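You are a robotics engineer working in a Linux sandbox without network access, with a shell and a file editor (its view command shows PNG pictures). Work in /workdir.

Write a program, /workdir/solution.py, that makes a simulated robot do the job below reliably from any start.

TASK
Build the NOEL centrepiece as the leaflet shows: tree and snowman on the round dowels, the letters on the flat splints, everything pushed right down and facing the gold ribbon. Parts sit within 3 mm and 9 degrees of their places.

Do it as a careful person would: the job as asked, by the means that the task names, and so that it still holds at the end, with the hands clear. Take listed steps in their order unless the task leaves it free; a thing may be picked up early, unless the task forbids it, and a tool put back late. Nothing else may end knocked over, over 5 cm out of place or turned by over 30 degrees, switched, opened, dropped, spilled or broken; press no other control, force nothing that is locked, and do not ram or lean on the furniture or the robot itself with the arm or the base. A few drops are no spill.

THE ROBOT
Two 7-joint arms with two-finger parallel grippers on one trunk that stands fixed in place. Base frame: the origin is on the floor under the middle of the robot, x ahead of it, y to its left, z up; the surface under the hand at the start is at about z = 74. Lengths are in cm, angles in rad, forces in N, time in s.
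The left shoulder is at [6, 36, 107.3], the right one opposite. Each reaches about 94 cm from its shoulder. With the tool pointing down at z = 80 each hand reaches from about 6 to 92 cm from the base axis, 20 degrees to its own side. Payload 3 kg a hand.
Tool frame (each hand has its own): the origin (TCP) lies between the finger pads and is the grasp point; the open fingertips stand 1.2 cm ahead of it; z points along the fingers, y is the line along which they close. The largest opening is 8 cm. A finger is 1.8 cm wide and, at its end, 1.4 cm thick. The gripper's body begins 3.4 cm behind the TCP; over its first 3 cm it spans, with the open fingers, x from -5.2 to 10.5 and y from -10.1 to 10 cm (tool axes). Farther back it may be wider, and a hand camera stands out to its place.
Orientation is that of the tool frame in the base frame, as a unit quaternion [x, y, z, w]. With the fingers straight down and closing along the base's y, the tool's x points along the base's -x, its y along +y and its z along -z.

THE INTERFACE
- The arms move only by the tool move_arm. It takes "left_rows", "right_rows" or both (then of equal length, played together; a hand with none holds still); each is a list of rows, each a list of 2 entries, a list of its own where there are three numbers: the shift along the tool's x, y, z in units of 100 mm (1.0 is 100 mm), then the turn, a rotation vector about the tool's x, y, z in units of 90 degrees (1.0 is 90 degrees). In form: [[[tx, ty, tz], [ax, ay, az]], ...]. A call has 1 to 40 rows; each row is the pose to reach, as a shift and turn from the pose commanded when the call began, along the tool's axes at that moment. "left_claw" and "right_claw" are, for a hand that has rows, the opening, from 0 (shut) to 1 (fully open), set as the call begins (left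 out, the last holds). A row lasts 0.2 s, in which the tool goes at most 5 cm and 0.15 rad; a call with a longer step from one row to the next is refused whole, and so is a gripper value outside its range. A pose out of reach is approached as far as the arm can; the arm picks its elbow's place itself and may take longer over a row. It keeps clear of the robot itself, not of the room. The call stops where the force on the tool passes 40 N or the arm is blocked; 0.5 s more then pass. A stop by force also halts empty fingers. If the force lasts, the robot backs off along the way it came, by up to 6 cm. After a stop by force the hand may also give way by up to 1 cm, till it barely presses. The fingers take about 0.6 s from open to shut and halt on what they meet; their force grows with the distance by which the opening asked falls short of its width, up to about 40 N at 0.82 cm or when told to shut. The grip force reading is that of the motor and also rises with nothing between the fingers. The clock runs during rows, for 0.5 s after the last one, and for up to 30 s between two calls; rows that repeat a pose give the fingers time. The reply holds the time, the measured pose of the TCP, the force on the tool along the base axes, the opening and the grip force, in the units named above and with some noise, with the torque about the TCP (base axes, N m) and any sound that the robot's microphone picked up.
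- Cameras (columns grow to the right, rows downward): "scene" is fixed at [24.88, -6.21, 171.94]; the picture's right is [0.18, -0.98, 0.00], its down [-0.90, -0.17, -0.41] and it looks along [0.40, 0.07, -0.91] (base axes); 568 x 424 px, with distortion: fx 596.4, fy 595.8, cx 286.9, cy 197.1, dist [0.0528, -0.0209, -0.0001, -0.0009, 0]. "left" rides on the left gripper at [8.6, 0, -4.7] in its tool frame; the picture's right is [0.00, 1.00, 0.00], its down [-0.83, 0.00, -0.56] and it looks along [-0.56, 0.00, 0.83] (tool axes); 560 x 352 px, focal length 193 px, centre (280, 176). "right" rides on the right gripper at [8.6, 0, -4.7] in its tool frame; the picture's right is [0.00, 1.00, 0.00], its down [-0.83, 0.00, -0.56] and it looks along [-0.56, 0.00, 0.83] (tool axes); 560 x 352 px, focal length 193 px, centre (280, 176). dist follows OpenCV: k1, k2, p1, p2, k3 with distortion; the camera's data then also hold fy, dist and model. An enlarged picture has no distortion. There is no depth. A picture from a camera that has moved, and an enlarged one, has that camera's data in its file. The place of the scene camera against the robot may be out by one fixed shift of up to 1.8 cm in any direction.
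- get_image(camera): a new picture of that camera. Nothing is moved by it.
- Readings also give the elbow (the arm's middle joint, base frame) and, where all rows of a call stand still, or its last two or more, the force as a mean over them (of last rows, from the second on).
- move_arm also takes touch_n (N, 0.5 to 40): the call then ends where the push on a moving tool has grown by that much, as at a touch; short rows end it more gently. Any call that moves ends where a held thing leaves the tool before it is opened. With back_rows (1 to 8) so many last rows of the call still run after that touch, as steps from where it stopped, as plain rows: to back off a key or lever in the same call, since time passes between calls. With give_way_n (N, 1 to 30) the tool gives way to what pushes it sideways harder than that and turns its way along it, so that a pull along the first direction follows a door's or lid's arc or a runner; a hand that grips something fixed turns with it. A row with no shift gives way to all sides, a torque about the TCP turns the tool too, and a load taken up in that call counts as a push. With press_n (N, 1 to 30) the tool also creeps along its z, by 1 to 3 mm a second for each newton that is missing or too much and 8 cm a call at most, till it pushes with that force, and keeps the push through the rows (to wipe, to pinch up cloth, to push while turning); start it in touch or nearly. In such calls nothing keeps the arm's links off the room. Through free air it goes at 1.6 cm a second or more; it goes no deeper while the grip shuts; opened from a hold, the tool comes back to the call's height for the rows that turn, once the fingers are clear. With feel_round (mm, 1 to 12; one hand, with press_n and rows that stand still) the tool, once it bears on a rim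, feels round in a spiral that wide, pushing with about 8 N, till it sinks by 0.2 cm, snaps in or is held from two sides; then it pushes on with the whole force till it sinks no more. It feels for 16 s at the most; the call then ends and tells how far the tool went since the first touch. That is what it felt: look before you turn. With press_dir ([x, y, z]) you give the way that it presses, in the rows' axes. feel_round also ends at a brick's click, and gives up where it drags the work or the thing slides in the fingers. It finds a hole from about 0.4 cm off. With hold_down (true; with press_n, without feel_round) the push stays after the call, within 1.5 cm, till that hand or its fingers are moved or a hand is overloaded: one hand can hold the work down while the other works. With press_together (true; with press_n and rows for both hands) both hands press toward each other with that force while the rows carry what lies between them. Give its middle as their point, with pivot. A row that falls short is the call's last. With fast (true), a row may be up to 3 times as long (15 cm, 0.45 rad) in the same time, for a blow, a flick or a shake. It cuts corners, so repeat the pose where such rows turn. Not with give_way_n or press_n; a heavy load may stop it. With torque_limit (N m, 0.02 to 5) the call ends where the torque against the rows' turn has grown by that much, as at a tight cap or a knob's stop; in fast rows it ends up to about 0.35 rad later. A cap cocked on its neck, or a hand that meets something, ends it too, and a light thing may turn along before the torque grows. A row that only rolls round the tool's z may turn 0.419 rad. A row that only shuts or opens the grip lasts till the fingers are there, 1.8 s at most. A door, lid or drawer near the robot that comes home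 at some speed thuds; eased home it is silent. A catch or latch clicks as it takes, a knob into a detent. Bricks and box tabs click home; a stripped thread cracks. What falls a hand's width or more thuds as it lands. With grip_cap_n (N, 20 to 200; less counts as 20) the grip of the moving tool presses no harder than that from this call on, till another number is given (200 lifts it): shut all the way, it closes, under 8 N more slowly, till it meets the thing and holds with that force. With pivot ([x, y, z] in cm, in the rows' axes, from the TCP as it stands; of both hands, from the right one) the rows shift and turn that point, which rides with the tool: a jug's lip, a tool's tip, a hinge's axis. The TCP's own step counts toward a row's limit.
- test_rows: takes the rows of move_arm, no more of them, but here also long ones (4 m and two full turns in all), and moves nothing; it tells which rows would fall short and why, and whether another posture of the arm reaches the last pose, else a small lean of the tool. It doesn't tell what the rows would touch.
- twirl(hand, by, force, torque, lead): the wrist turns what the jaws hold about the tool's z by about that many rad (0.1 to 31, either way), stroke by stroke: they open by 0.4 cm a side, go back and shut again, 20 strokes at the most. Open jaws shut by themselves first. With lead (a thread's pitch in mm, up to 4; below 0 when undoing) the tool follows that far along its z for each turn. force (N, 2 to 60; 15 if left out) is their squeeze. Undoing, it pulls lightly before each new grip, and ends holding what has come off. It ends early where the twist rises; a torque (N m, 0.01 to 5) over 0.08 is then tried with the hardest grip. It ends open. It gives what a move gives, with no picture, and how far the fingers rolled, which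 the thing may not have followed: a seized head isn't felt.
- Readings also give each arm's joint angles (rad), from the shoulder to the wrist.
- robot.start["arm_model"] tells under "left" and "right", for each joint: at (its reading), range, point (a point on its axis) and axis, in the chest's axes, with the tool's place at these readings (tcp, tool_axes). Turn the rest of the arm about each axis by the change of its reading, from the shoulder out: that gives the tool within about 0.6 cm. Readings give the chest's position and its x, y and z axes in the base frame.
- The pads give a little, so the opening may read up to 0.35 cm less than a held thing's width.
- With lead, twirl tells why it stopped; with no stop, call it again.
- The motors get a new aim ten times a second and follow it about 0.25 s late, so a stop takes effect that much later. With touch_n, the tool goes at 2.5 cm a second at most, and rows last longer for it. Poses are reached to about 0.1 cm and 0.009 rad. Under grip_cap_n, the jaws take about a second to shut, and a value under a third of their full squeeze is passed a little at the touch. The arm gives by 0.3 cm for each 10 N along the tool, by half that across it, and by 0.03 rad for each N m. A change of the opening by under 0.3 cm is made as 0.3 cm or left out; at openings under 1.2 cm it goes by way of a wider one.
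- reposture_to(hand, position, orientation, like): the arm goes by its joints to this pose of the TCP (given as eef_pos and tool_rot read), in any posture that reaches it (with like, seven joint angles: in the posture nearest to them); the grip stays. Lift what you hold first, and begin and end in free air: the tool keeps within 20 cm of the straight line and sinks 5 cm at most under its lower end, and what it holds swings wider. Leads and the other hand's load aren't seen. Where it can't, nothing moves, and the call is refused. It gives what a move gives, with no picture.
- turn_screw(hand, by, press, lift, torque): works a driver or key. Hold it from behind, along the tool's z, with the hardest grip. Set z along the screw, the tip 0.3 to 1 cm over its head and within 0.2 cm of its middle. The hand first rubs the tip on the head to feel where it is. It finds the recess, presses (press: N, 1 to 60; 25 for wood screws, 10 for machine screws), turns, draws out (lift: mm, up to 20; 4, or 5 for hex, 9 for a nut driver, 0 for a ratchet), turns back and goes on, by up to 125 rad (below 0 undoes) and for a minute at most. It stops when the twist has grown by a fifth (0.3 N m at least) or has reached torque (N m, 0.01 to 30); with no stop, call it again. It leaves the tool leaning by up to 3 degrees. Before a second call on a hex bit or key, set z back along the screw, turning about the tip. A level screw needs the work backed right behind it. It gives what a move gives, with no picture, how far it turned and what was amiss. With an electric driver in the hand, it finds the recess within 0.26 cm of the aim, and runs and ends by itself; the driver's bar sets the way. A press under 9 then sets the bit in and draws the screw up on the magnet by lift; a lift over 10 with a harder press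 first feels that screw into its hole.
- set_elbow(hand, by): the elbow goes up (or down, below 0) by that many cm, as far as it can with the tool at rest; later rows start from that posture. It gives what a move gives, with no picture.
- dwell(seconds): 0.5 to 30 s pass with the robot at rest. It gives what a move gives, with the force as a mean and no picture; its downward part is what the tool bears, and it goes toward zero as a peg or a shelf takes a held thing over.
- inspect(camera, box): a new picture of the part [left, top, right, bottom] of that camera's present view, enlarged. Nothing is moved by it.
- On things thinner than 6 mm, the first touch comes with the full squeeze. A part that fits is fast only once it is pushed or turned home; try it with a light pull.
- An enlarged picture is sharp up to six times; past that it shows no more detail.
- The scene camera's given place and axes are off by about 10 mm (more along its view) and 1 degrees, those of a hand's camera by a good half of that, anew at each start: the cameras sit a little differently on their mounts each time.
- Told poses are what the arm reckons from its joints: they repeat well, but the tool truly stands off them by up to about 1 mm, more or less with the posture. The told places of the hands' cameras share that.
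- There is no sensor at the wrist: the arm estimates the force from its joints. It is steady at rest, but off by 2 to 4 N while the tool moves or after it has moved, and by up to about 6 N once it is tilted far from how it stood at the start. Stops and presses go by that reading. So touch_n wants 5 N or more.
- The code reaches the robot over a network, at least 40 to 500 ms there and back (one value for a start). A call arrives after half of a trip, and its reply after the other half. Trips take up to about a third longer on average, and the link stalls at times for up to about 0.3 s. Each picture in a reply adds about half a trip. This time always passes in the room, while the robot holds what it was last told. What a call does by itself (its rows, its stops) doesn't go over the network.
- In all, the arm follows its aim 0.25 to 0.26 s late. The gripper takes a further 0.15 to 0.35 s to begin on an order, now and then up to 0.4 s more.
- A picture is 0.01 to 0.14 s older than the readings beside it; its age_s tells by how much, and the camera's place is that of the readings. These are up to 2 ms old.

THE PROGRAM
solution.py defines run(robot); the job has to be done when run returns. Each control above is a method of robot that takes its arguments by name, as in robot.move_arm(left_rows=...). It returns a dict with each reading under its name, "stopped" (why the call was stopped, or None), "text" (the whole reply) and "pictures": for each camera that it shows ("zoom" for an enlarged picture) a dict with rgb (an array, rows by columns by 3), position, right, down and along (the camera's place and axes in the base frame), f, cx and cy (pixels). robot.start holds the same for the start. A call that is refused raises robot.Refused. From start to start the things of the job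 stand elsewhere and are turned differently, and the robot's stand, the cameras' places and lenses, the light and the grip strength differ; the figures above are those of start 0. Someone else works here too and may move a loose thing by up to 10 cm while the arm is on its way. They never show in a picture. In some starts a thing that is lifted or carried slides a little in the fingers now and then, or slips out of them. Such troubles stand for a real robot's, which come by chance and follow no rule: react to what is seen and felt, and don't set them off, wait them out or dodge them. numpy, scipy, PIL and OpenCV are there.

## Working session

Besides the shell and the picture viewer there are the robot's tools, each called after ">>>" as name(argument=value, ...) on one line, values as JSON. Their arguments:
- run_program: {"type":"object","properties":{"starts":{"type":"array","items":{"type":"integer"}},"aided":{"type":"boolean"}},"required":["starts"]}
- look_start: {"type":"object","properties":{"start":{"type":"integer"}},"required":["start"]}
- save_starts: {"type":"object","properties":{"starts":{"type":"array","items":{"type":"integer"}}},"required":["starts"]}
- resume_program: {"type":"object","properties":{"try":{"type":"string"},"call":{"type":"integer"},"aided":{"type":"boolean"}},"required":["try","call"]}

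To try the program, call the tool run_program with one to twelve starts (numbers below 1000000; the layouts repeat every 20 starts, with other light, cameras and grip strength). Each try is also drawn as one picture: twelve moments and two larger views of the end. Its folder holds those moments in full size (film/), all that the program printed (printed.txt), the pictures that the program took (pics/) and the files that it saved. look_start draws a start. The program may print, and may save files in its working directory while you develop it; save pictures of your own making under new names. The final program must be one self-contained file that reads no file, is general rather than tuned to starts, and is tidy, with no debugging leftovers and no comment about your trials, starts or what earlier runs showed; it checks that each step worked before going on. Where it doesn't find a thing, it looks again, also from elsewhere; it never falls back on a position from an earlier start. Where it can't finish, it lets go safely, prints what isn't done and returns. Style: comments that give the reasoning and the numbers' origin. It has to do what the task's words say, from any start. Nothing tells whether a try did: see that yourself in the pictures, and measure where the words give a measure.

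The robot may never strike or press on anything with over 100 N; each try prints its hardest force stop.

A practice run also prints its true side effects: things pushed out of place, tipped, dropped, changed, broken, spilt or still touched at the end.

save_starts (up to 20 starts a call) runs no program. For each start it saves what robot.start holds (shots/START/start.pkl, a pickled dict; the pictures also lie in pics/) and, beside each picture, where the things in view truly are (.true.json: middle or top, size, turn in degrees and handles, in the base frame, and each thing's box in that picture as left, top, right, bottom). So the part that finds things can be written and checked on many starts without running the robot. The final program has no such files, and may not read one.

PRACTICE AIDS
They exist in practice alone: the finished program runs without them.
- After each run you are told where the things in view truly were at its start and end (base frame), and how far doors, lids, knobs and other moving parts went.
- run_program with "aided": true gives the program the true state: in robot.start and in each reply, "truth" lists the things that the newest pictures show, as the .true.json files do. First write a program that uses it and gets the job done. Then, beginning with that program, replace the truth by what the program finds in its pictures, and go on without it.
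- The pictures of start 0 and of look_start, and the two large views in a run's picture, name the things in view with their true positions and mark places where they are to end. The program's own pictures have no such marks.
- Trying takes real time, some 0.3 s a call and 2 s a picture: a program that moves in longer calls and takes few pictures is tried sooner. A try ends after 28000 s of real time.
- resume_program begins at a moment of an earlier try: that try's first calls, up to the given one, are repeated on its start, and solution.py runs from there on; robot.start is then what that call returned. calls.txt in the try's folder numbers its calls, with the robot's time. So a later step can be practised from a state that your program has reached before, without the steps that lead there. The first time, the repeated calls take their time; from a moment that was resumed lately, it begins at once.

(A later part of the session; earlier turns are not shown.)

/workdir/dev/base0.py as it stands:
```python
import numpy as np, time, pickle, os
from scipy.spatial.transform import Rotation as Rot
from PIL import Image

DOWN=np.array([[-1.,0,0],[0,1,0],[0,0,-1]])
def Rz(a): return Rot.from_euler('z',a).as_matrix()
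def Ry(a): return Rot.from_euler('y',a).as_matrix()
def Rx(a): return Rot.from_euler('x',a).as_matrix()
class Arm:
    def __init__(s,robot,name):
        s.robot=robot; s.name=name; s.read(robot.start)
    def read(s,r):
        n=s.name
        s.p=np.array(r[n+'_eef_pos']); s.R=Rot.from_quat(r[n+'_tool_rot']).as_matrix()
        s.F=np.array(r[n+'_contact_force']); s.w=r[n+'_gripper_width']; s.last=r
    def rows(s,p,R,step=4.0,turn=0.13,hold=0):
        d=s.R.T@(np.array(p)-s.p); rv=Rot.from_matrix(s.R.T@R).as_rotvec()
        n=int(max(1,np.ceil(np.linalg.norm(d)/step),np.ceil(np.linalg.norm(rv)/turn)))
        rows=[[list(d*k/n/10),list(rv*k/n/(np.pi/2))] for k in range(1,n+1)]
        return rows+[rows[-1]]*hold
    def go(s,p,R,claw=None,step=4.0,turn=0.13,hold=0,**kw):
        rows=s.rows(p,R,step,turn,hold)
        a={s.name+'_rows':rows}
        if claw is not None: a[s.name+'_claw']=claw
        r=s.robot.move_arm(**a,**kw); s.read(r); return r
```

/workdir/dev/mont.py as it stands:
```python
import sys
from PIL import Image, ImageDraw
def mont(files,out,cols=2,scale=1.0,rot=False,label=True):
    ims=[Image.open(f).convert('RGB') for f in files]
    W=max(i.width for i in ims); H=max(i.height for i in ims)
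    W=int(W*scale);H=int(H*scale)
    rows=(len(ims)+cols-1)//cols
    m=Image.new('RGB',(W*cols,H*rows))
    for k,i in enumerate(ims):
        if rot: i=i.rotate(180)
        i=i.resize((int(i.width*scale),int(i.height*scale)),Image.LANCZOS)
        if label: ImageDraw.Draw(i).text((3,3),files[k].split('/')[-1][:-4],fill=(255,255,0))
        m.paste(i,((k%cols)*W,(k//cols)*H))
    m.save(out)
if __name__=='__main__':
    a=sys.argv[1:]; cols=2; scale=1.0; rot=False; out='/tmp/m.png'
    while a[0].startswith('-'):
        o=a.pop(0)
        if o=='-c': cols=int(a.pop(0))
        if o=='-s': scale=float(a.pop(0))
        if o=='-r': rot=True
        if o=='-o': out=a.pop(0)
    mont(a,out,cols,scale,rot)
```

View /tmp/m.png

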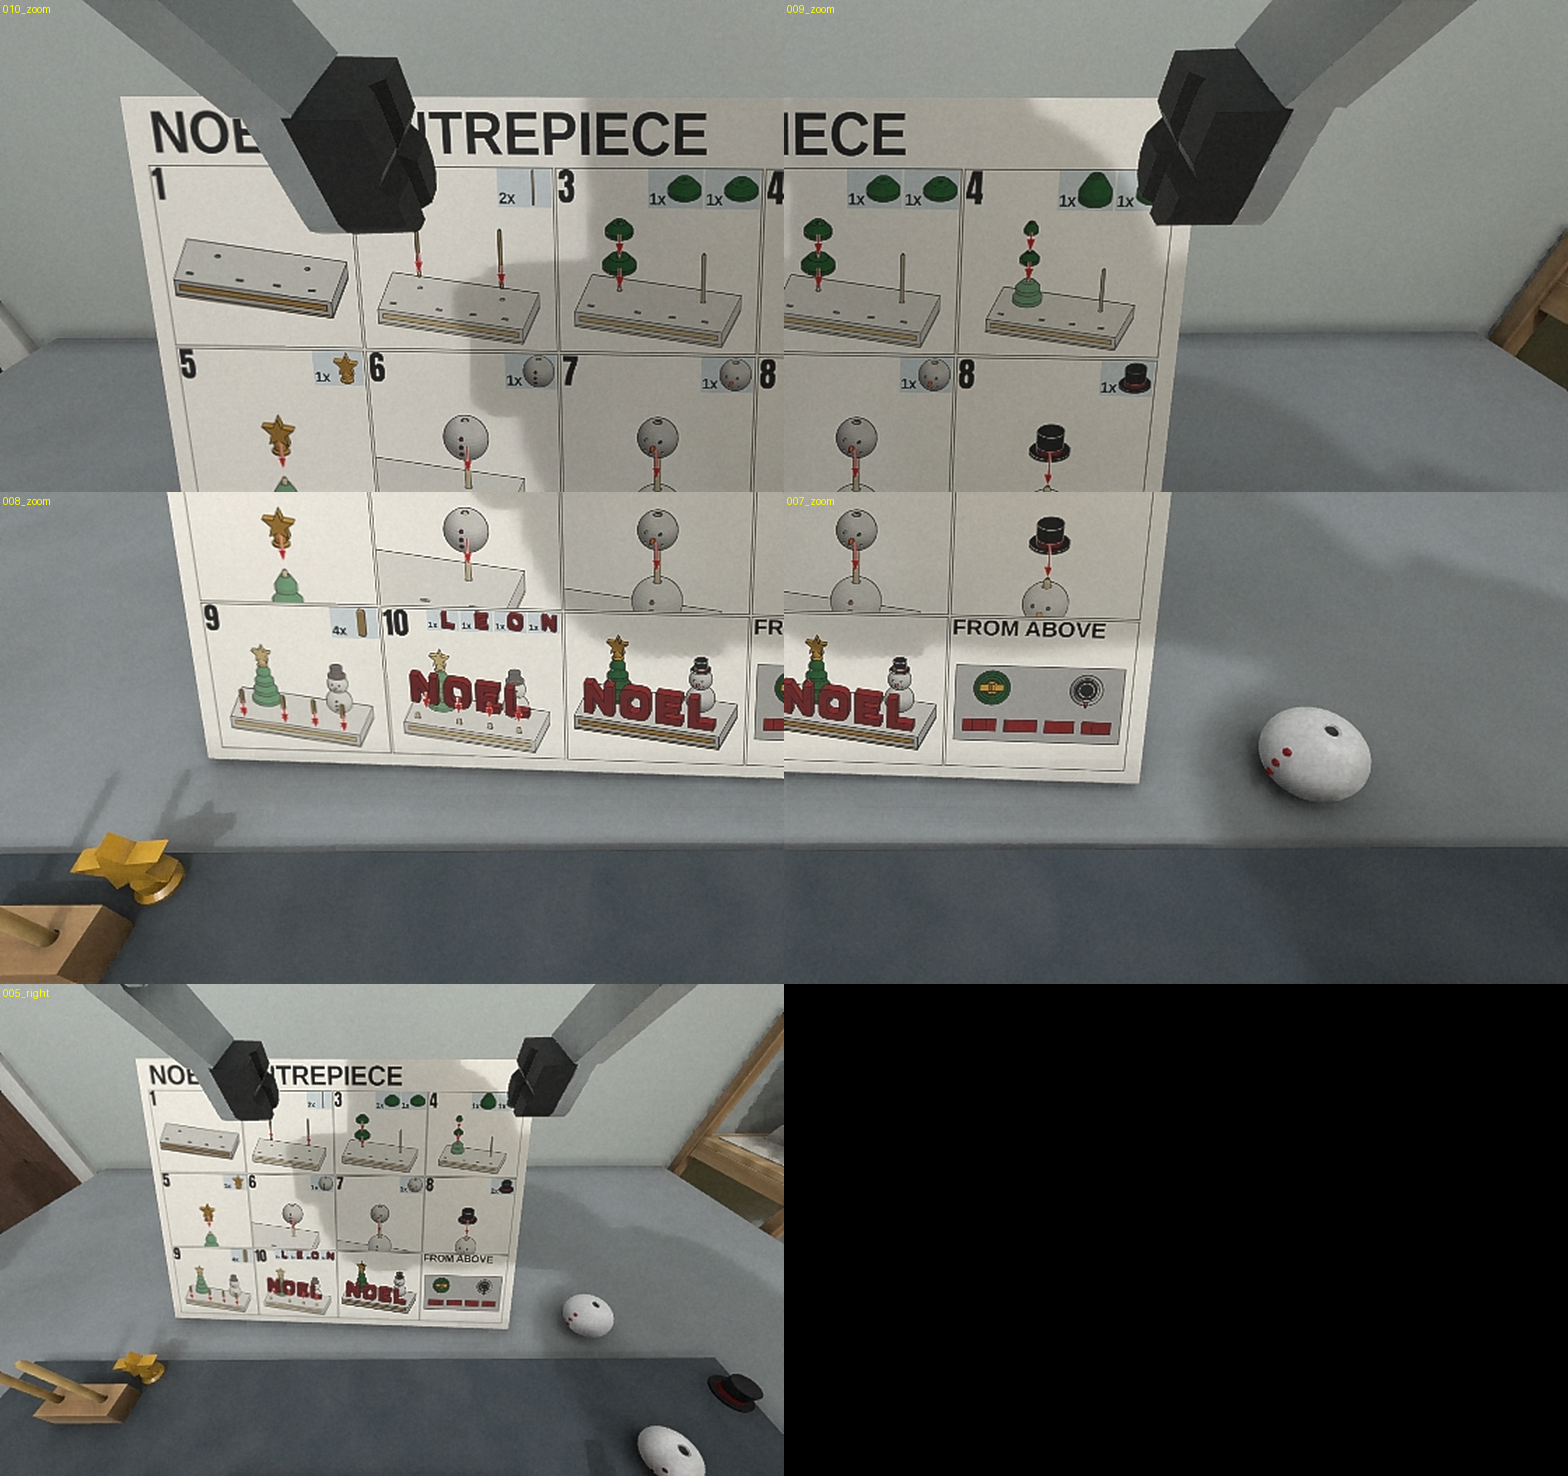

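```bash
cd /workdir; cat >> dev/base0.py <<'EOF'
def proj(c,P):
    d=np.array(P,float)-c['position']
    z=d@c['along']
    return np.stack([c['cx']+c['f']*(d@c['right'])/z, c['cy']+c['f']*(d@c['down'])/z],-1)
CAMP=np.array([8.6,0,-4.7]); CAMR=np.array([[0,1,0],[-0.827,0,-0.562],[-0.562,0,0.827]])
def cam_of(a):
    return dict(position=a.p+a.R@CAMP,right=a.R@CAMR[0],down=a.R@CAMR[1],along=a.R@CAMR[2],f=193.4,cx=280,cy=176)
def zoom(a,P,half):
    c=cam_of(a); u,v=proj(c,P); dist=(np.array(P)-c['position'])@c['along']
    h=max(half/dist*193.4,29.4); w=h*560/352
    u=np.clip(u,w,560-w); v=np.clip(v,h,352-h)
    return a.robot.inspect(camera=a.name,box=[int(round(x)) for x in (u-w,v-h,u+w,v+h)])
EOF
cat dev/base0.py > solution.py; cat >> solution.py <<'EOF'
def run(robot):
    R=Arm(robot,'right'); L=Arm(robot,'left')
    def look(a,P,half,dz=9,dx=-3,yaw=0):
        P=np.array(P,float)
        a.go(P+Rz(yaw)@[dx,0,dz],Rz(yaw)@DOWN,hold=1)
        r=zoom(a,P,half)
    look(L,[54.3,22.9,76.5],4,dz=7,dx=-1)
    zoom(L,[54.3,21.6,77],1.5)
    look(L,[48.1,20.3,75.7],3,dz=8,dx=0)
    look(L,[60.3,19.5,75.9],2,dz=7,dx=0)
    look(L,[65.8,14,75.9],3,dz=7,dx=-2)
    zoom(L,[68.3,23.6,75.9],3)
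    zoom(L,[74.2,12,77.1],3)
    zoom(L,[74.2,22,80.4],6)
    zoom(L,[74.3,20.1,85.4],1.5)
    zoom(L,[74.3,20.1,77.4],1.5)
    L.go([60,25,100],DOWN)
    look(R,[60.8,-5,77.7],9,dz=12,dx=0)
    look(R,[64,-13,77.7],1,dz=5,dx=3)
    zoom(R,[57,-15,77.7],1)
    look(R,[55,-5,76.7],5,dz=3,dx=-8)
    R.go([50,-5,95],DOWN)
    look(R,[56.3,-25.4,78],4,dz=8,dx=-4)
    zoom(R,[60.4,-30,78],4)
    look(R,[67.8,-34.7,76.6],3,dz=10,dx=0)
    zoom(R,[63.3,-42,75.9],3)
    zoom(R,[74.2,-21.5,77.1],3)
    robot.get_image(camera='right')
EOF
```

```text
(no output)
```

>>> run_program(starts=[0])

```text
start 0: the program ran to its end; ended at 23 s after 31 calls; force stops 0; side effects: none; picture: runs/005_start0/film.png
truly, at the start (base frame, cm): round bamboo dowel middle [74.1, 23.9, 80.4], turned -90.0 degrees; round bamboo dowel middle [74.3, 20.1, 80.4], turned -90.0 degrees; flat bamboo splint middle [54.3, 26.8, 76.5], turned -90.0 degrees; flat bamboo splint middle [54.3, 24.2, 76.5], turned -90.0 degrees; flat bamboo splint middle [54.3, 21.6, 76.5], turned -90.0 degrees; flat bamboo splint middle [54.3, 19.0, 76.5], turned -90.0 degrees; largest green tree tier middle [65.8, 14.0, 75.9], turned -90.0 degrees; large green tree tier middle [48.1, 20.3, 75.7], turned 165.0 degrees; small green tree tier middle [68.3, 23.6, 75.9], turned 31.0 degrees; smallest green tree tier middle [60.3, 19.5, 75.9], turned -107.0 degrees; gold tree star middle [74.2, 12.0, 77.1], turned -90.0 degrees; snowman body middle [74.2, -21.5, 77.1], turned -90.0 degrees; snowman head middle [67.8, -34.7, 76.6], turned 95.0 degrees; black snowman hat middle [63.3, -42.0, 75.9], turned 147.0 degrees; red letter n middle [60.4, -30.0, 78.0], turned 110.0 degrees; red letter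 o middle [56.3, -25.4, 78.0], turned -90.0 degrees
truly, at the end (base frame, cm): round bamboo dowel middle [74.1, 23.9, 80.4], turned -90.0 degrees; round bamboo dowel middle [74.3, 20.1, 80.4], turned -90.0 degrees; flat bamboo splint middle [54.3, 26.8, 76.5], turned -90.0 degrees; flat bamboo splint middle [54.3, 24.2, 76.5], turned -90.0 degrees; flat bamboo splint middle [54.3, 21.6, 76.5], turned -90.0 degrees; flat bamboo splint middle [54.3, 19.0, 76.5], turned -90.0 degrees; largest green tree tier middle [65.8, 14.0, 75.9], turned -90.0 degrees; large green tree tier middle [48.1, 20.3, 75.7], turned 165.0 degrees; small green tree tier middle [68.3, 23.6, 75.9], turned 31.0 degrees; smallest green tree tier middle [60.3, 19.5, 75.9], turned -107.0 degrees; gold tree star middle [74.2, 12.0, 77.1], turned -90.0 degrees; snowman body middle [74.2, -21.5, 77.1], turned -90.0 degrees; snowman head middle [67.8, -34.7, 76.6], turned 95.0 degrees; black snowman hat middle [63.3, -42.0, 75.9], turned 147.0 degrees; red letter n middle [60.4, -30.0, 78.0], turned 110.0 degrees; red letter o middle [56.3, -25.4, 78.0], turned -90.0 degrees
```

```bash
cd /workdir/runs/005_start0/pics; f=($(ls *_zoom.png)); echo ${#f[@]}; python3 /workdir/dev/mont.py -r -c 3 -o /tmp/m1.png ${f[@]:0:10};  python3 /workdir/dev/mont.py -r -c 3 -o /tmp/m2.png ${f[@]:10:10} $(ls *right.png | tail -1)
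```

```text
19
```

View /tmp/m1.png

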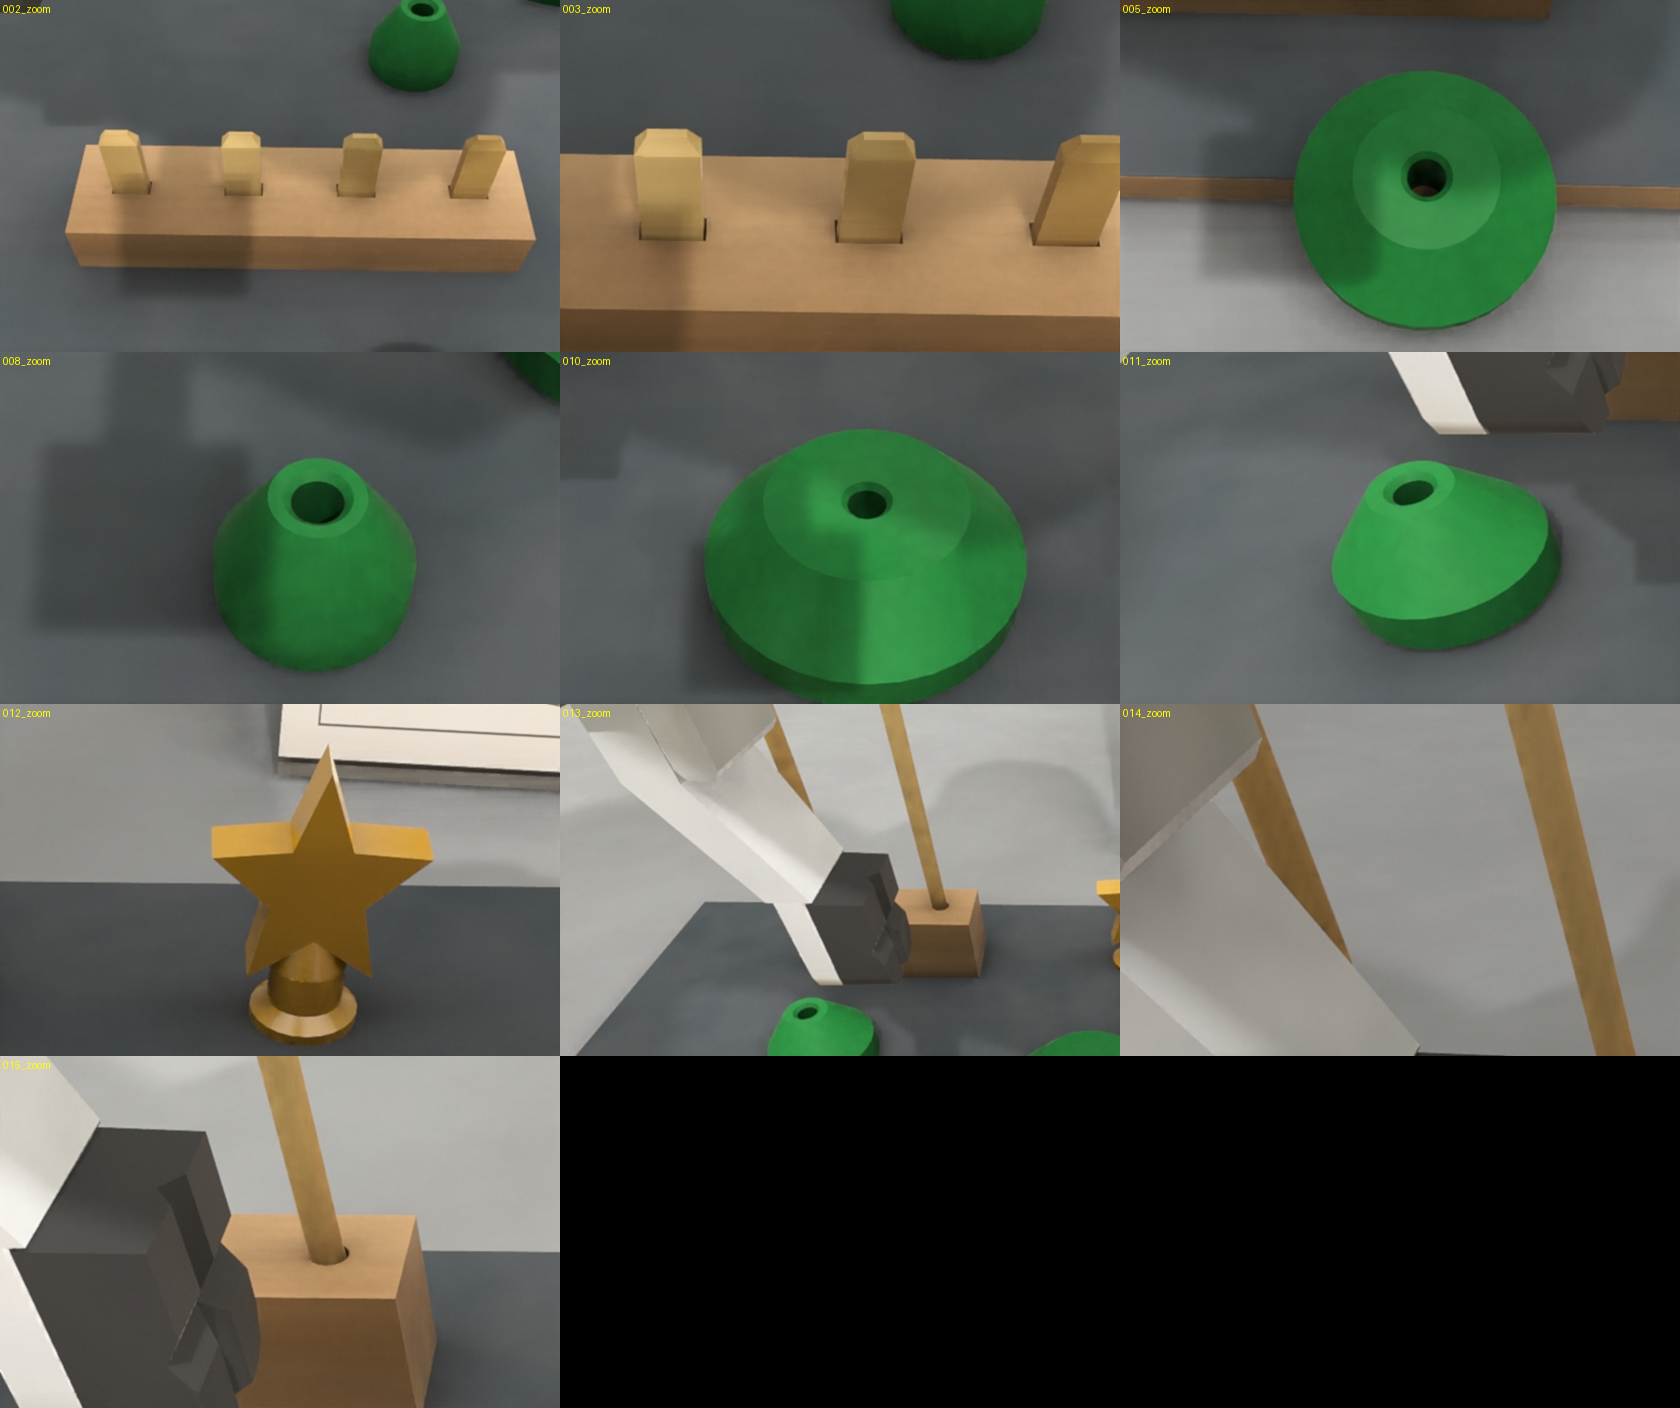

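View /tmp/m2.png

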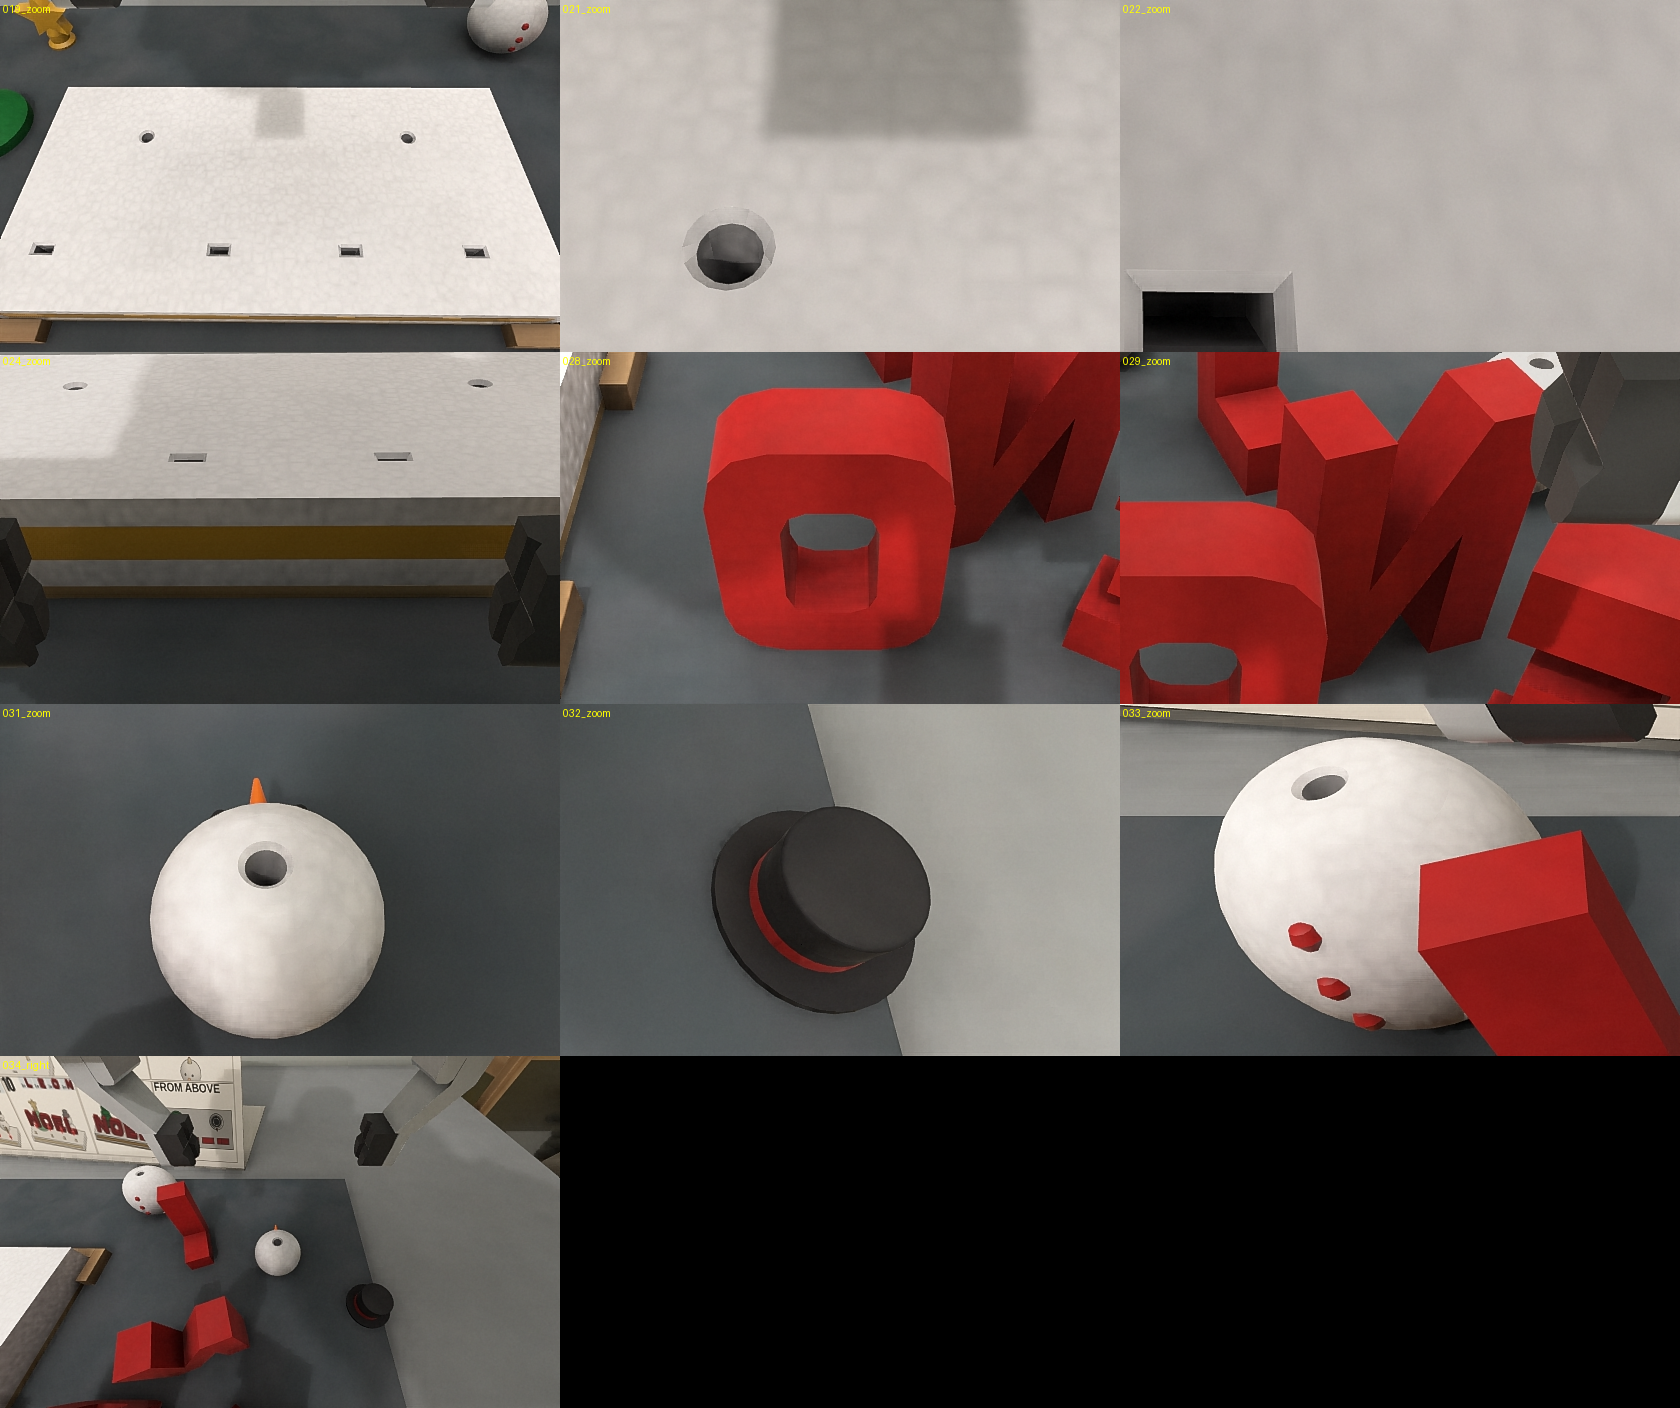

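```bash
cd /workdir; python3 -c "
import json,glob
S={}
for f in glob.glob('shots/*/pics/*.true.json'):
    d=json.load(open(f))
    for t in d['things']:
        S.setdefault(t['name'],set()).add((tuple(t['size']),tuple(t['foot_top_z']) if t['tilt']==0 else 'tilt', tuple(k for k in t if k not in ('name','centre','size','yaw','tilt','foot_top_z','box'))))
for k,v in S.items(): print(k,v)
print(d.keys())
"
cat dev/base0.py > solution.py; cat >> solution.py <<'EOF'
def run(robot):
    R=Arm(robot,'right'); L=Arm(robot,'left')
    C=np.array([60.8,-5,77.7])
    log=[]
    def view(a,dist,yaw,pitch,off=(0,0,0)):
        RR=Rz(yaw)@Ry(pitch)@DOWN
        aim=RR@(CAMR[2]-0.25*CAMR[1]); aim/=np.linalg.norm(aim)
        p=C+off-aim*dist-RR@CAMP
        a.go(p,RR,hold=2)
        r=zoom(a,C,10)
        log.append((a.name,{k:v for k,v in a.last.items() if k not in('text','pictures')},r['pictures']['zoom']))
        print(a.name,np.round(p,2),a.p,np.round(Rot.from_matrix(a.R@RR.T).as_rotvec(),4),a.last['stopped'])
    L.go([50,40,105],DOWN)
    for a,sg in((R,1),(L,-1)):
        a.go([55,-5,100],DOWN)
        for d,y,pt in [(22,0,0),(22,0.8,0),(22,1.5,0),(22,0.8,0.35),(22,0,0.35),(22,-0.8,0.35),(22,-1.5,0),(22,-0.8,0),(24,0,-0.3),(30,0,0)]:
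            view(a,d,y*sg,pt)
        a.go([50,-40*sg,105],DOWN)
    pickle.dump(log,open('calib.pkl','wb'))
    robot.inspect(camera='left',box=[140,230,240,310])
    L.go(L.p,L.R,claw=0,hold=5)
    robot.inspect(camera='left',box=[220,230,340,310])
    # pads of the right hand, seen by the left camera
    R.go([55,-12,105],Rz(0)@Rx(0.0)@DOWN)
    L.go([55,14,112],Rx(-0.9)@Rz(-1.57)@DOWN,claw=1,hold=2)
    robot.get_image(camera='left')
    zoom(L,R.p+[0,-4,0],2)
    zoom(L,R.p+[0,0,4],9)
    robot.get_image(camera='scene')
EOF
```

```text
round bamboo dowel {((0.6, 0.6, 10.9), 'tilt', ())}
flat bamboo splint {((0.8, 0.3, 3.2), (74.9, 78.1), ())}
largest green tree tier {((5.4, 5.4, 2.0), (74.9, 76.9), ())}
large green tree tier {((4.4, 4.4, 2.0), (74.9, 76.9), ()), ((4.4, 4.4, 2.0), 'tilt', ())}
small green tree tier {((3.5, 3.5, 2.0), (74.9, 76.9), ()), ((3.5, 3.5, 2.0), 'tilt', ())}
smallest green tree tier {((2.5, 2.5, 2.0), (74.9, 76.9), ())}
gold tree star {((3.6, 1.9, 4.5), (74.9, 79.4), ()), ((3.6, 1.9, 4.5), (74.0, 78.5), ())}
snowman body {((4.7, 4.7, 4.5), (74.9, 79.4), ()), ((4.7, 4.7, 4.5), (74.0, 78.5), ())}
snowman head {((3.7, 4.8, 3.5), (74.9, 78.4), ())}
black snowman hat {((3.3, 3.3, 2.1), 'tilt', ()), ((3.3, 3.3, 2.1), (74.9, 77.0), ())}
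red letter n {((5.1, 2.0, 6.2), (74.9, 81.1), ())}
red letter o {((5.1, 2.0, 6.2), (74.9, 81.1), ())}
red letter e {((4.5, 2.0, 6.2), (74.9, 81.1), ())}
red letter l {((4.4, 2.0, 6.2), (74.9, 81.1), ())}
white foam plinth {((25.6, 12.4, 2.8), (74.9, 77.7), ())}
centrepiece work board {((76.0, 30.0, 3.3), (74.0, 77.3), ())}
centrepiece leaflet {((42.0, 19.3, 26.5), (74.0, 100.5), ())}
dict_keys(['time_s', 'things'])
```

>>> run_program(starts=[0])

```text
start 0: the program ran to its end; ended at 74 s after 54 calls; force stops 0; side effects: none; picture: runs/006_start0/film.png
truly, at the start (base frame, cm): round bamboo dowel middle [74.1, 23.9, 80.4], turned -90.0 degrees; round bamboo dowel middle [74.3, 20.1, 80.4], turned -90.0 degrees; flat bamboo splint middle [54.3, 26.8, 76.5], turned -90.0 degrees; flat bamboo splint middle [54.3, 24.2, 76.5], turned -90.0 degrees; flat bamboo splint middle [54.3, 21.6, 76.5], turned -90.0 degrees; flat bamboo splint middle [54.3, 19.0, 76.5], turned -90.0 degrees; largest green tree tier middle [65.8, 14.0, 75.9], turned -90.0 degrees; large green tree tier middle [48.1, 20.3, 75.7], turned 165.0 degrees; small green tree tier middle [68.3, 23.6, 75.9], turned 31.0 degrees; smallest green tree tier middle [60.3, 19.5, 75.9], turned -107.0 degrees; gold tree star middle [74.2, 12.0, 77.1], turned -90.0 degrees; snowman body middle [74.2, -21.5, 77.1], turned -90.0 degrees; snowman head middle [67.8, -34.7, 76.6], turned 95.0 degrees; black snowman hat middle [63.3, -42.0, 75.9], turned 147.0 degrees; red letter n middle [60.4, -30.0, 78.0], turned 110.0 degrees; red letter o middle [56.3, -25.4, 78.0], turned -90.0 degrees
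truly, at the end (base frame, cm): round bamboo dowel middle [74.1, 23.9, 80.4], turned -90.0 degrees; round bamboo dowel middle [74.3, 20.1, 80.4], turned -90.0 degrees; flat bamboo splint middle [54.3, 26.8, 76.5], turned -90.0 degrees; flat bamboo splint middle [54.3, 24.2, 76.5], turned -90.0 degrees; flat bamboo splint middle [54.3, 21.6, 76.5], turned -90.0 degrees; flat bamboo splint middle [54.3, 19.0, 76.5], turned -90.0 degrees; largest green tree tier middle [65.8, 14.0, 75.9], turned -90.0 degrees; large green tree tier middle [48.1, 20.3, 75.7], turned 165.0 degrees; small green tree tier middle [68.3, 23.6, 75.9], turned 31.0 degrees; smallest green tree tier middle [60.3, 19.5, 75.9], turned -107.0 degrees; gold tree star middle [74.2, 12.0, 77.1], turned -90.0 degrees; snowman body middle [74.2, -21.5, 77.1], turned -90.0 degrees; snowman head middle [67.8, -34.7, 76.6], turned 95.0 degrees; black snowman hat middle [63.3, -42.0, 75.9], turned 147.0 degrees; red letter n middle [60.4, -30.0, 78.0], turned 110.0 degrees; red letter o middle [56.3, -25.4, 78.0], turned -90.0 degrees
right [61.82 -5.   93.65] [61.86 -5.04 93.69] [0. 0. 0.] None
right [61.51 -4.27 93.65] [61.5  -4.24 93.59] [0.0063 0.0005 0.0011] None
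right [60.87 -3.99 93.65] [60.85 -4.02 93.66] [-0.0029 -0.0027  0.0015] None
right [65.28 -0.39 92.34] [65.32 -0.42 92.32] [ 0.0014 -0.0006 -0.0036] None
right [67.23 -5.   92.34] [67.22 -4.99 92.34] [-0.0056  0.0059  0.003 ] None
right [65.28 -9.61 92.34] [65.29 -9.62 92.35] [ 0.0017 -0.0015 -0.0014] None
right [60.87 -6.01 93.65] [60.92 -6.01 93.64] [ 0.0002 -0.0057 -0.0015] None
right [61.51 -5.73 93.65] [61.45 -5.63 93.66] [-0.0003  0.0045  0.0033] None
right [55.84 -5.   94.83] [55.82 -5.06 94.78] [ 0.0026 -0.001  -0.0037] None
right [ 59.06  -5.   101.16] [ 59.09  -4.97 101.19] [0.002 0.    0.   ] None
left [61.82 -5.   93.65] [61.86 -5.07 93.74] [ 0.004 -0.002  0.002] None
left [61.51 -5.73 93.65] [61.59 -5.78 93.57] [-0.0037  0.0016  0.0007] None
left [60.87 -6.01 93.65] [60.87 -5.95 93.69] [-0.0028 -0.0001 -0.0043] None
left [65.28 -9.61 92.34] [64.53 -9.02 92.52] [-0.0411 -0.0219 -0.0964] None
left [67.23 -5.   92.34] [64.76 -8.29 92.39] [-0.0274 -0.0322 -0.7672] None
left [65.28 -0.39 92.34] [65.31 -0.38 92.43] [-0.0013  0.0008 -0.0027] None
left [60.87 -3.99 93.65] [60.84 -4.06 93.56] [0.0001 0.0028 0.0043] None
left [61.51 -4.27 93.65] [61.51 -4.24 93.73] [-0.0003 -0.0045 -0.0052] None
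left [55.84 -5.   94.83] [55.78 -5.01 94.8 ] [ 0.002  -0.001   0.0003] None
left [ 59.06  -5.   101.16] [ 59.18  -4.97 101.18] [0.    0.002 0.006] None
```

```bash
cd /workdir/runs/006_start0/pics; f=($(ls *.png | tail -7)); python3 /workdir/dev/mont.py -c 3 -o /tmp/m1.png ${f[@]}; python3 - <<'EOF'
import pickle
log=pickle.load(open('../calib.pkl','rb'))
for n,r,z in log: print(n,r[n+'_joint angles'],r[n+"_joints allow" ] if 0 else r.get(n+" joints allow a turn about the tool's z of"),r['time_s'])
EOF
```

```text
right [0.312, 0.428, 0.211, 1.852, -0.113, 0.874, 0.578] [1.571, -4.712] 6.2
right [0.209, 0.443, 0.339, 1.848, -0.178, 0.878, -0.169] [2.443, -3.84] 8.9
right [0.12, 0.449, 0.447, 1.864, -0.251, 0.881, -0.812] [3.142, -3.142] 11.3
right [0.405, 0.864, 0.255, 1.119, -0.257, 1.529, -0.134] [2.443, -3.665] 13.8
right [0.305, 0.815, 0.187, 1.197, 0.012, 1.461, 0.454] [1.745, -4.363] 16.4
right [0.241, 0.548, 0.117, 1.674, 0.293, 1.089, 0.99] [1.222, -5.236] 19.0
right [0.572, 0.384, -0.079, 1.913, 0.037, 0.843, 1.977] [0.175, -6.283] 21.4
right [0.476, 0.403, 0.026, 1.876, -0.014, 0.866, 1.307] [0.873, -5.411] 23.9
right [0.51, 0.192, 0.056, 2.244, -0.37, 0.476, 0.876] [1.222, -4.887] 26.5
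right [0.414, 0.257, 0.124, 1.89, -0.035, 0.997, 0.552] [1.571, -4.712] 28.4
left [0.393, 0.599, 0.293, 1.587, -0.202, 0.986, 0.752] [4.712, -1.396] 37.4
left [0.297, 0.63, 0.426, 1.576, -0.29, 0.997, 0.009] [4.014, -2.269] 40.0
left [0.209, 0.644, 0.543, 1.595, -0.374, 1.009, -0.639] [3.316, -2.967] 42.4
left [0.593, 1.222, 0.297, 0.464, -0.321, 1.777, -0.176] [3.491, -2.269] 45.0
left [0.581, 1.234, 0.278, 0.44, -0.271, 1.794, -0.072] [3.491, -2.269] 46.2
left [0.389, 0.672, 0.106, 1.471, 0.3, 1.126, 1.126] [5.236, -1.047] 50.0
left [0.738, 0.541, -0.126, 1.663, 0.082, 0.946, 2.086] [6.283, 0.0] 52.6
left [0.637, 0.552, -0.01, 1.637, 0.003, 0.949, 1.422] [5.585, -0.698] 55.1
left [0.7, 0.346, 0.014, 2.004, -0.363, 0.595, 0.993] [4.887, -1.92] 57.7
left [0.564, 0.429, 0.11, 1.632, -0.051, 1.084, 0.693] [4.538, -1.396] 59.8
```

View /tmp/m1.png

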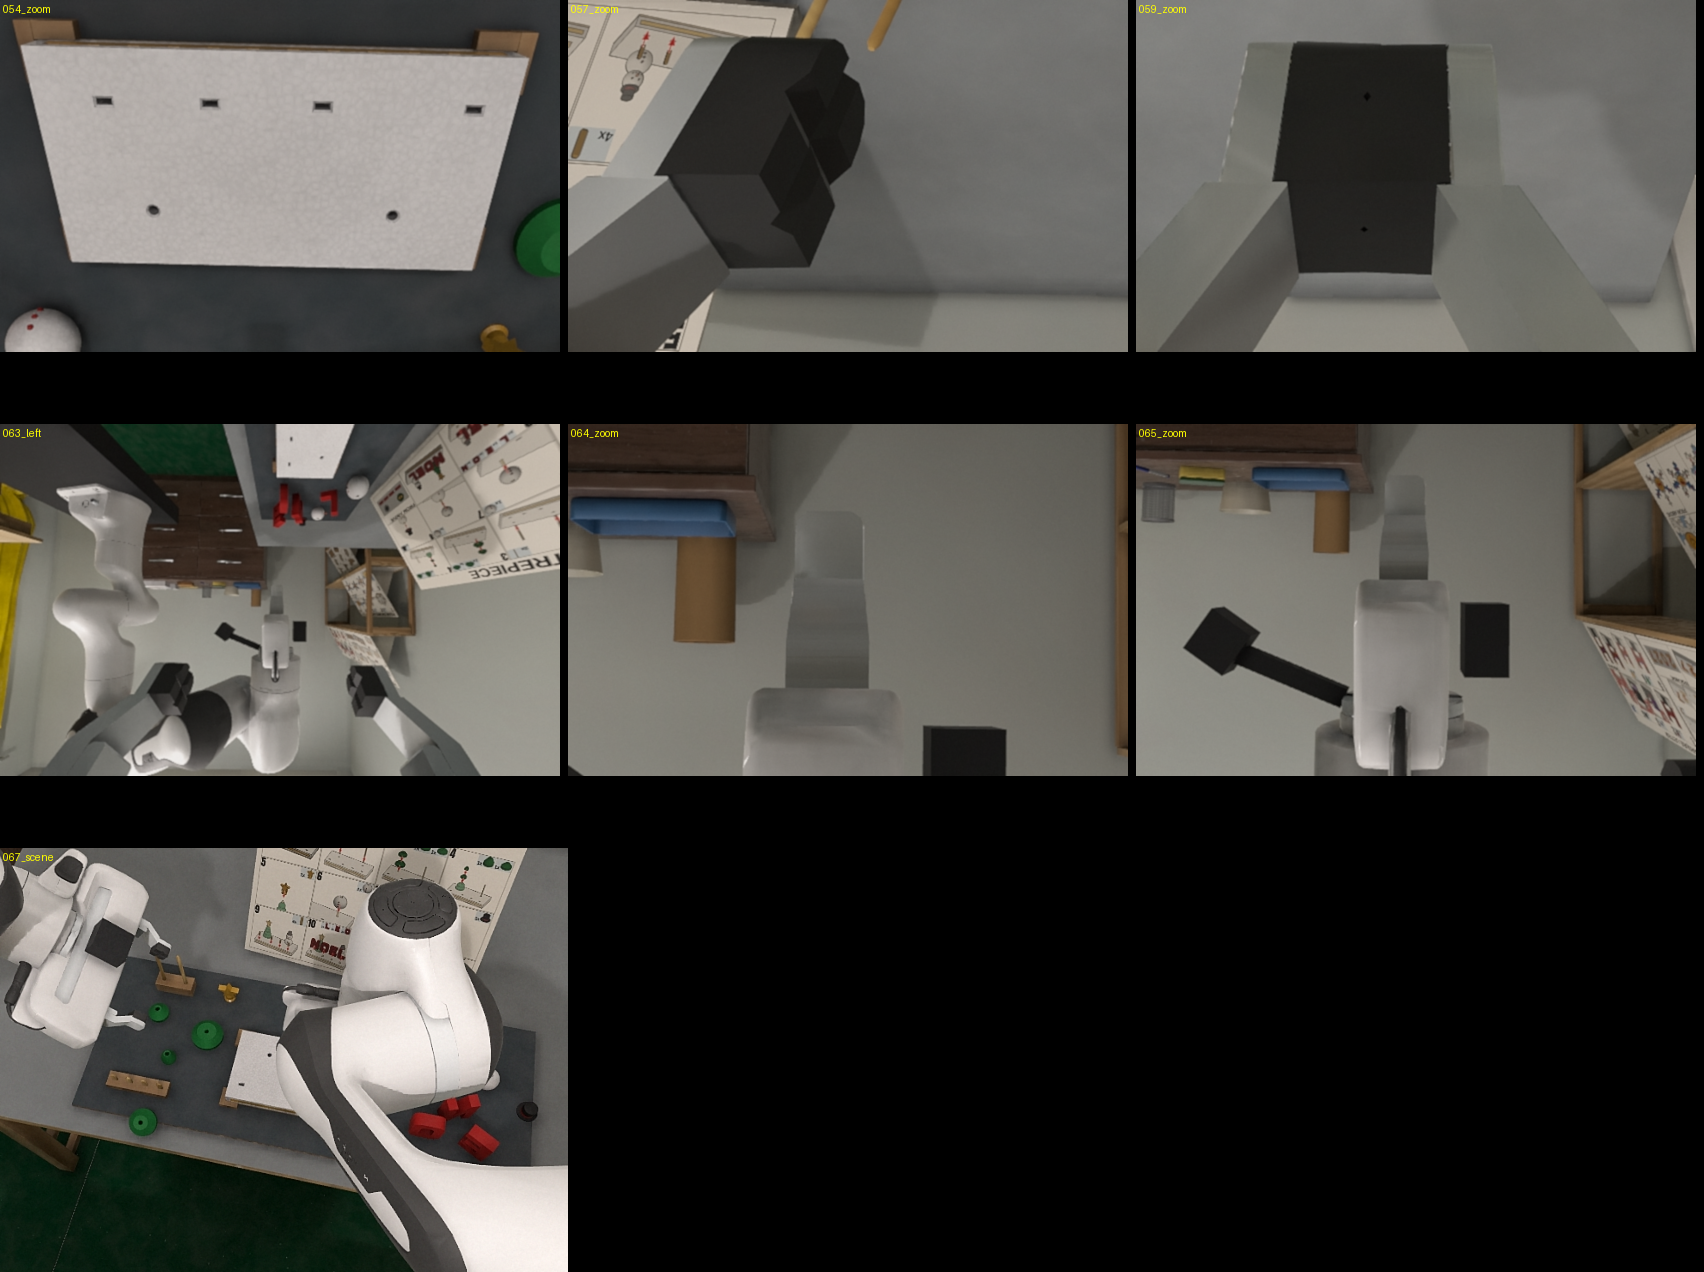

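```bash
cd /workdir; cat > dev/cal0.py <<'EOF'
import pickle,sys,numpy as np,cv2
from scipy.optimize import least_squares
from scipy import ndimage as ndi
exec(open('/workdir/dev/base0.py').read())
log=pickle.load(open(sys.argv[1],'rb'))
C=np.array([60.8,-5,77.6])
H0=np.array([[2.6,7,0],[2.6,-7,0],[-3.6,9.8,0],[-3.6,2.2,0],[-3.6,-3.4,0],[-3.6,-8.8,0]])
obs=[]
for n,r,z in log:
    g=z['rgb'].astype(np.float32).mean(2)
    bg=cv2.morphologyEx(cv2.GaussianBlur(g,(0,0),1),cv2.MORPH_CLOSE,np.ones((31,31),np.uint8))
    ratio=g/bg
    lab,k=ndi.label((ratio<0.6)&(bg>110))
    cs=[]
    for i in range(1,k+1):
        m=lab==i
        if not 15<m.sum()<500: continue
        m=ndi.binary_dilation(m,iterations=2)
        w=np.clip((0.7-ratio)/0.2,0,1)*m
        cs.append(ndi.center_of_mass(w)[::-1])
    cs=np.array(cs)
    P=proj(z,C+H0); uv=np.full((6,2),np.nan)
    for j in range(6):
        d=np.linalg.norm(cs-P[j],axis=1)
        if d.min()<35: uv[j]=cs[d.argmin()]
    obs.append((n,z,uv,r))
def corr(z,x):
    A=np.array([z['right'],z['down'],z['along']]).T
    A2=A@Rot.from_rotvec(x[3:6]).as_matrix()
    return dict(position=z['position']+A@x[:3],right=A2[:,0],down=A2[:,1],along=A2[:,2],f=z['f']*(1+x[6]),cx=z['cx'],cy=z['cy'])
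np.set_printoptions(precision=4,suppress=True,linewidth=200)
for hand in ('right','left'):
  for ff in (0,1):
    O=[o for o in obs if o[0]==hand]
    def res(x):
        H=C+x[7:].reshape(6,3); x=x.copy(); x[6]*=ff
        return np.nan_to_num(np.concatenate([(proj(corr(z,x),H)-uv).ravel()/z['f']*220 for n,z,uv,r in O]))
    s=least_squares(res,np.r_[np.zeros(7),H0.ravel()],loss='soft_l1',f_scale=0.3)
    print(hand,s.x[:7],'rms mm',np.sqrt(np.mean(s.fun**2)))
    print(s.x[7:].reshape(6,3).T)
    if not ff:
        f=s.fun.reshape(len(O),6,2); print(f.mean(1).T); print(f.std(1).T)
        print([int(np.isfinite(o[2][:,0]).sum()) for o in O])
# told camera against told tool
for n,z,uv,r in obs[::4]:
    R=Rot.from_quat(r[n+'_tool_rot']).as_matrix()
    print(R.T@(z['position']-r[n+'_eef_pos']),R.T@z['along'],R.T@z['right'],z['f'],z['cx'],z['cy'])
EOF
python3 dev/cal0.py runs/006_start0/calib.pkl
```

```text
right [-0.1563  0.0901 -0.0574 -0.0041  0.0052  0.0036 -7.7765] rms mm 0.12437270875472291
[[ 2.5314  2.4069 -3.6556 -3.742  -3.7691 -3.8356]
 [ 7.2866 -7.1342 10.7881  2.7079 -3.3214 -8.9756]
 [-0.0294 -0.0741 -0.0165 -0.0269 -0.0718 -0.0652]]
[[-0.0312  0.0516 -0.0385 -0.0818  0.0114 -0.0437  0.1291 -0.0869  0.2134 -0.0565]
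 [-0.      0.0138  0.0729  0.0126 -0.0529  0.0167  0.0291  0.0036 -0.0551 -0.0223]]
[[0.2    0.0514 0.0534 0.076  0.1852 0.1184 0.1233 0.088  0.1135 0.0731]
 [0.0903 0.0822 0.1047 0.0846 0.1016 0.0395 0.0862 0.0403 0.0986 0.0706]]
[6, 5, 5, 5, 6, 5, 5, 5, 6, 6]
right [-0.1561  0.0903 -0.0576 -0.0039  0.0052  0.0035  0.0009] rms mm 0.12431348899330645
[[ 2.5299  2.4061 -3.6524 -3.7389 -3.7658 -3.8315]
 [ 7.2813 -7.1288 10.7806  2.7058 -3.3191 -8.9699]
 [-0.0301 -0.0745 -0.0181 -0.0262 -0.071  -0.0664]]
left [ 0.446   0.2459 -0.2719 -0.0001  0.0009 -0.0029 -3.521 ] rms mm 0.14979247994130504
[[ 2.7576  2.5544 -3.4327 -3.5623 -3.6324 -3.7121]
 [ 7.3183 -7.1847 10.8664  2.7411 -3.3155 -8.9992]
 [-0.085  -0.196  -0.0401 -0.0988 -0.177  -0.197 ]]
[[-0.1059  0.0729  0.0598 -0.0049 -0.0314 -0.202  -0.0303  0.04    0.2337 -0.0252]
 [-0.3447 -0.0679  0.0284  0.0277  0.1107 -0.0693  0.1363  0.0622  0.0644 -0.0315]]
[[0.0697 0.1176 0.0752 0.07   0.0744 0.1645 0.0432 0.1038 0.1044 0.1017]
 [0.0834 0.0769 0.074  0.0599 0.0739 0.0964 0.0927 0.0586 0.1019 0.0678]]
[6, 5, 5, 5, 5, 5, 5, 5, 6, 6]
left [ 0.447   0.2397 -0.2559 -0.0011  0.0009 -0.0028 -0.0045] rms mm 0.14848365810353947
[[ 2.7643  2.5581 -3.4489 -3.5753 -3.6471 -3.7306]
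 [ 7.342  -7.2086 10.8978  2.7508 -3.3257 -9.0244]
 [-0.0839 -0.1935 -0.0316 -0.1052 -0.1819 -0.1901]]
[ 8.67  0.   -4.7 ] [-0.5622  0.0013  0.827 ] [-0.0001  1.     -0.0017] 376.0 280.0 270.3
[ 8.6397 -0.0014 -4.6722] [-0.563   0.0008  0.8264] [-0.0002  1.     -0.0012] 376.0 278.1 268.4
[ 8.6407 -0.0303 -4.7142] [-0.5612  0.0008  0.8276] [-0.0012  1.     -0.0018] 408.6 278.9 277.4
[ 8.5659 -0.0003 -4.6342] [-0.5596 -0.0007  0.8288] [-0.0003  1.      0.0006] 376.0 280.0 270.3
[ 8.588  -0.0076 -4.6292] [-0.5632 -0.0007  0.8263] [-0.0013  1.      0.    ] 374.7 281.0 268.0
```

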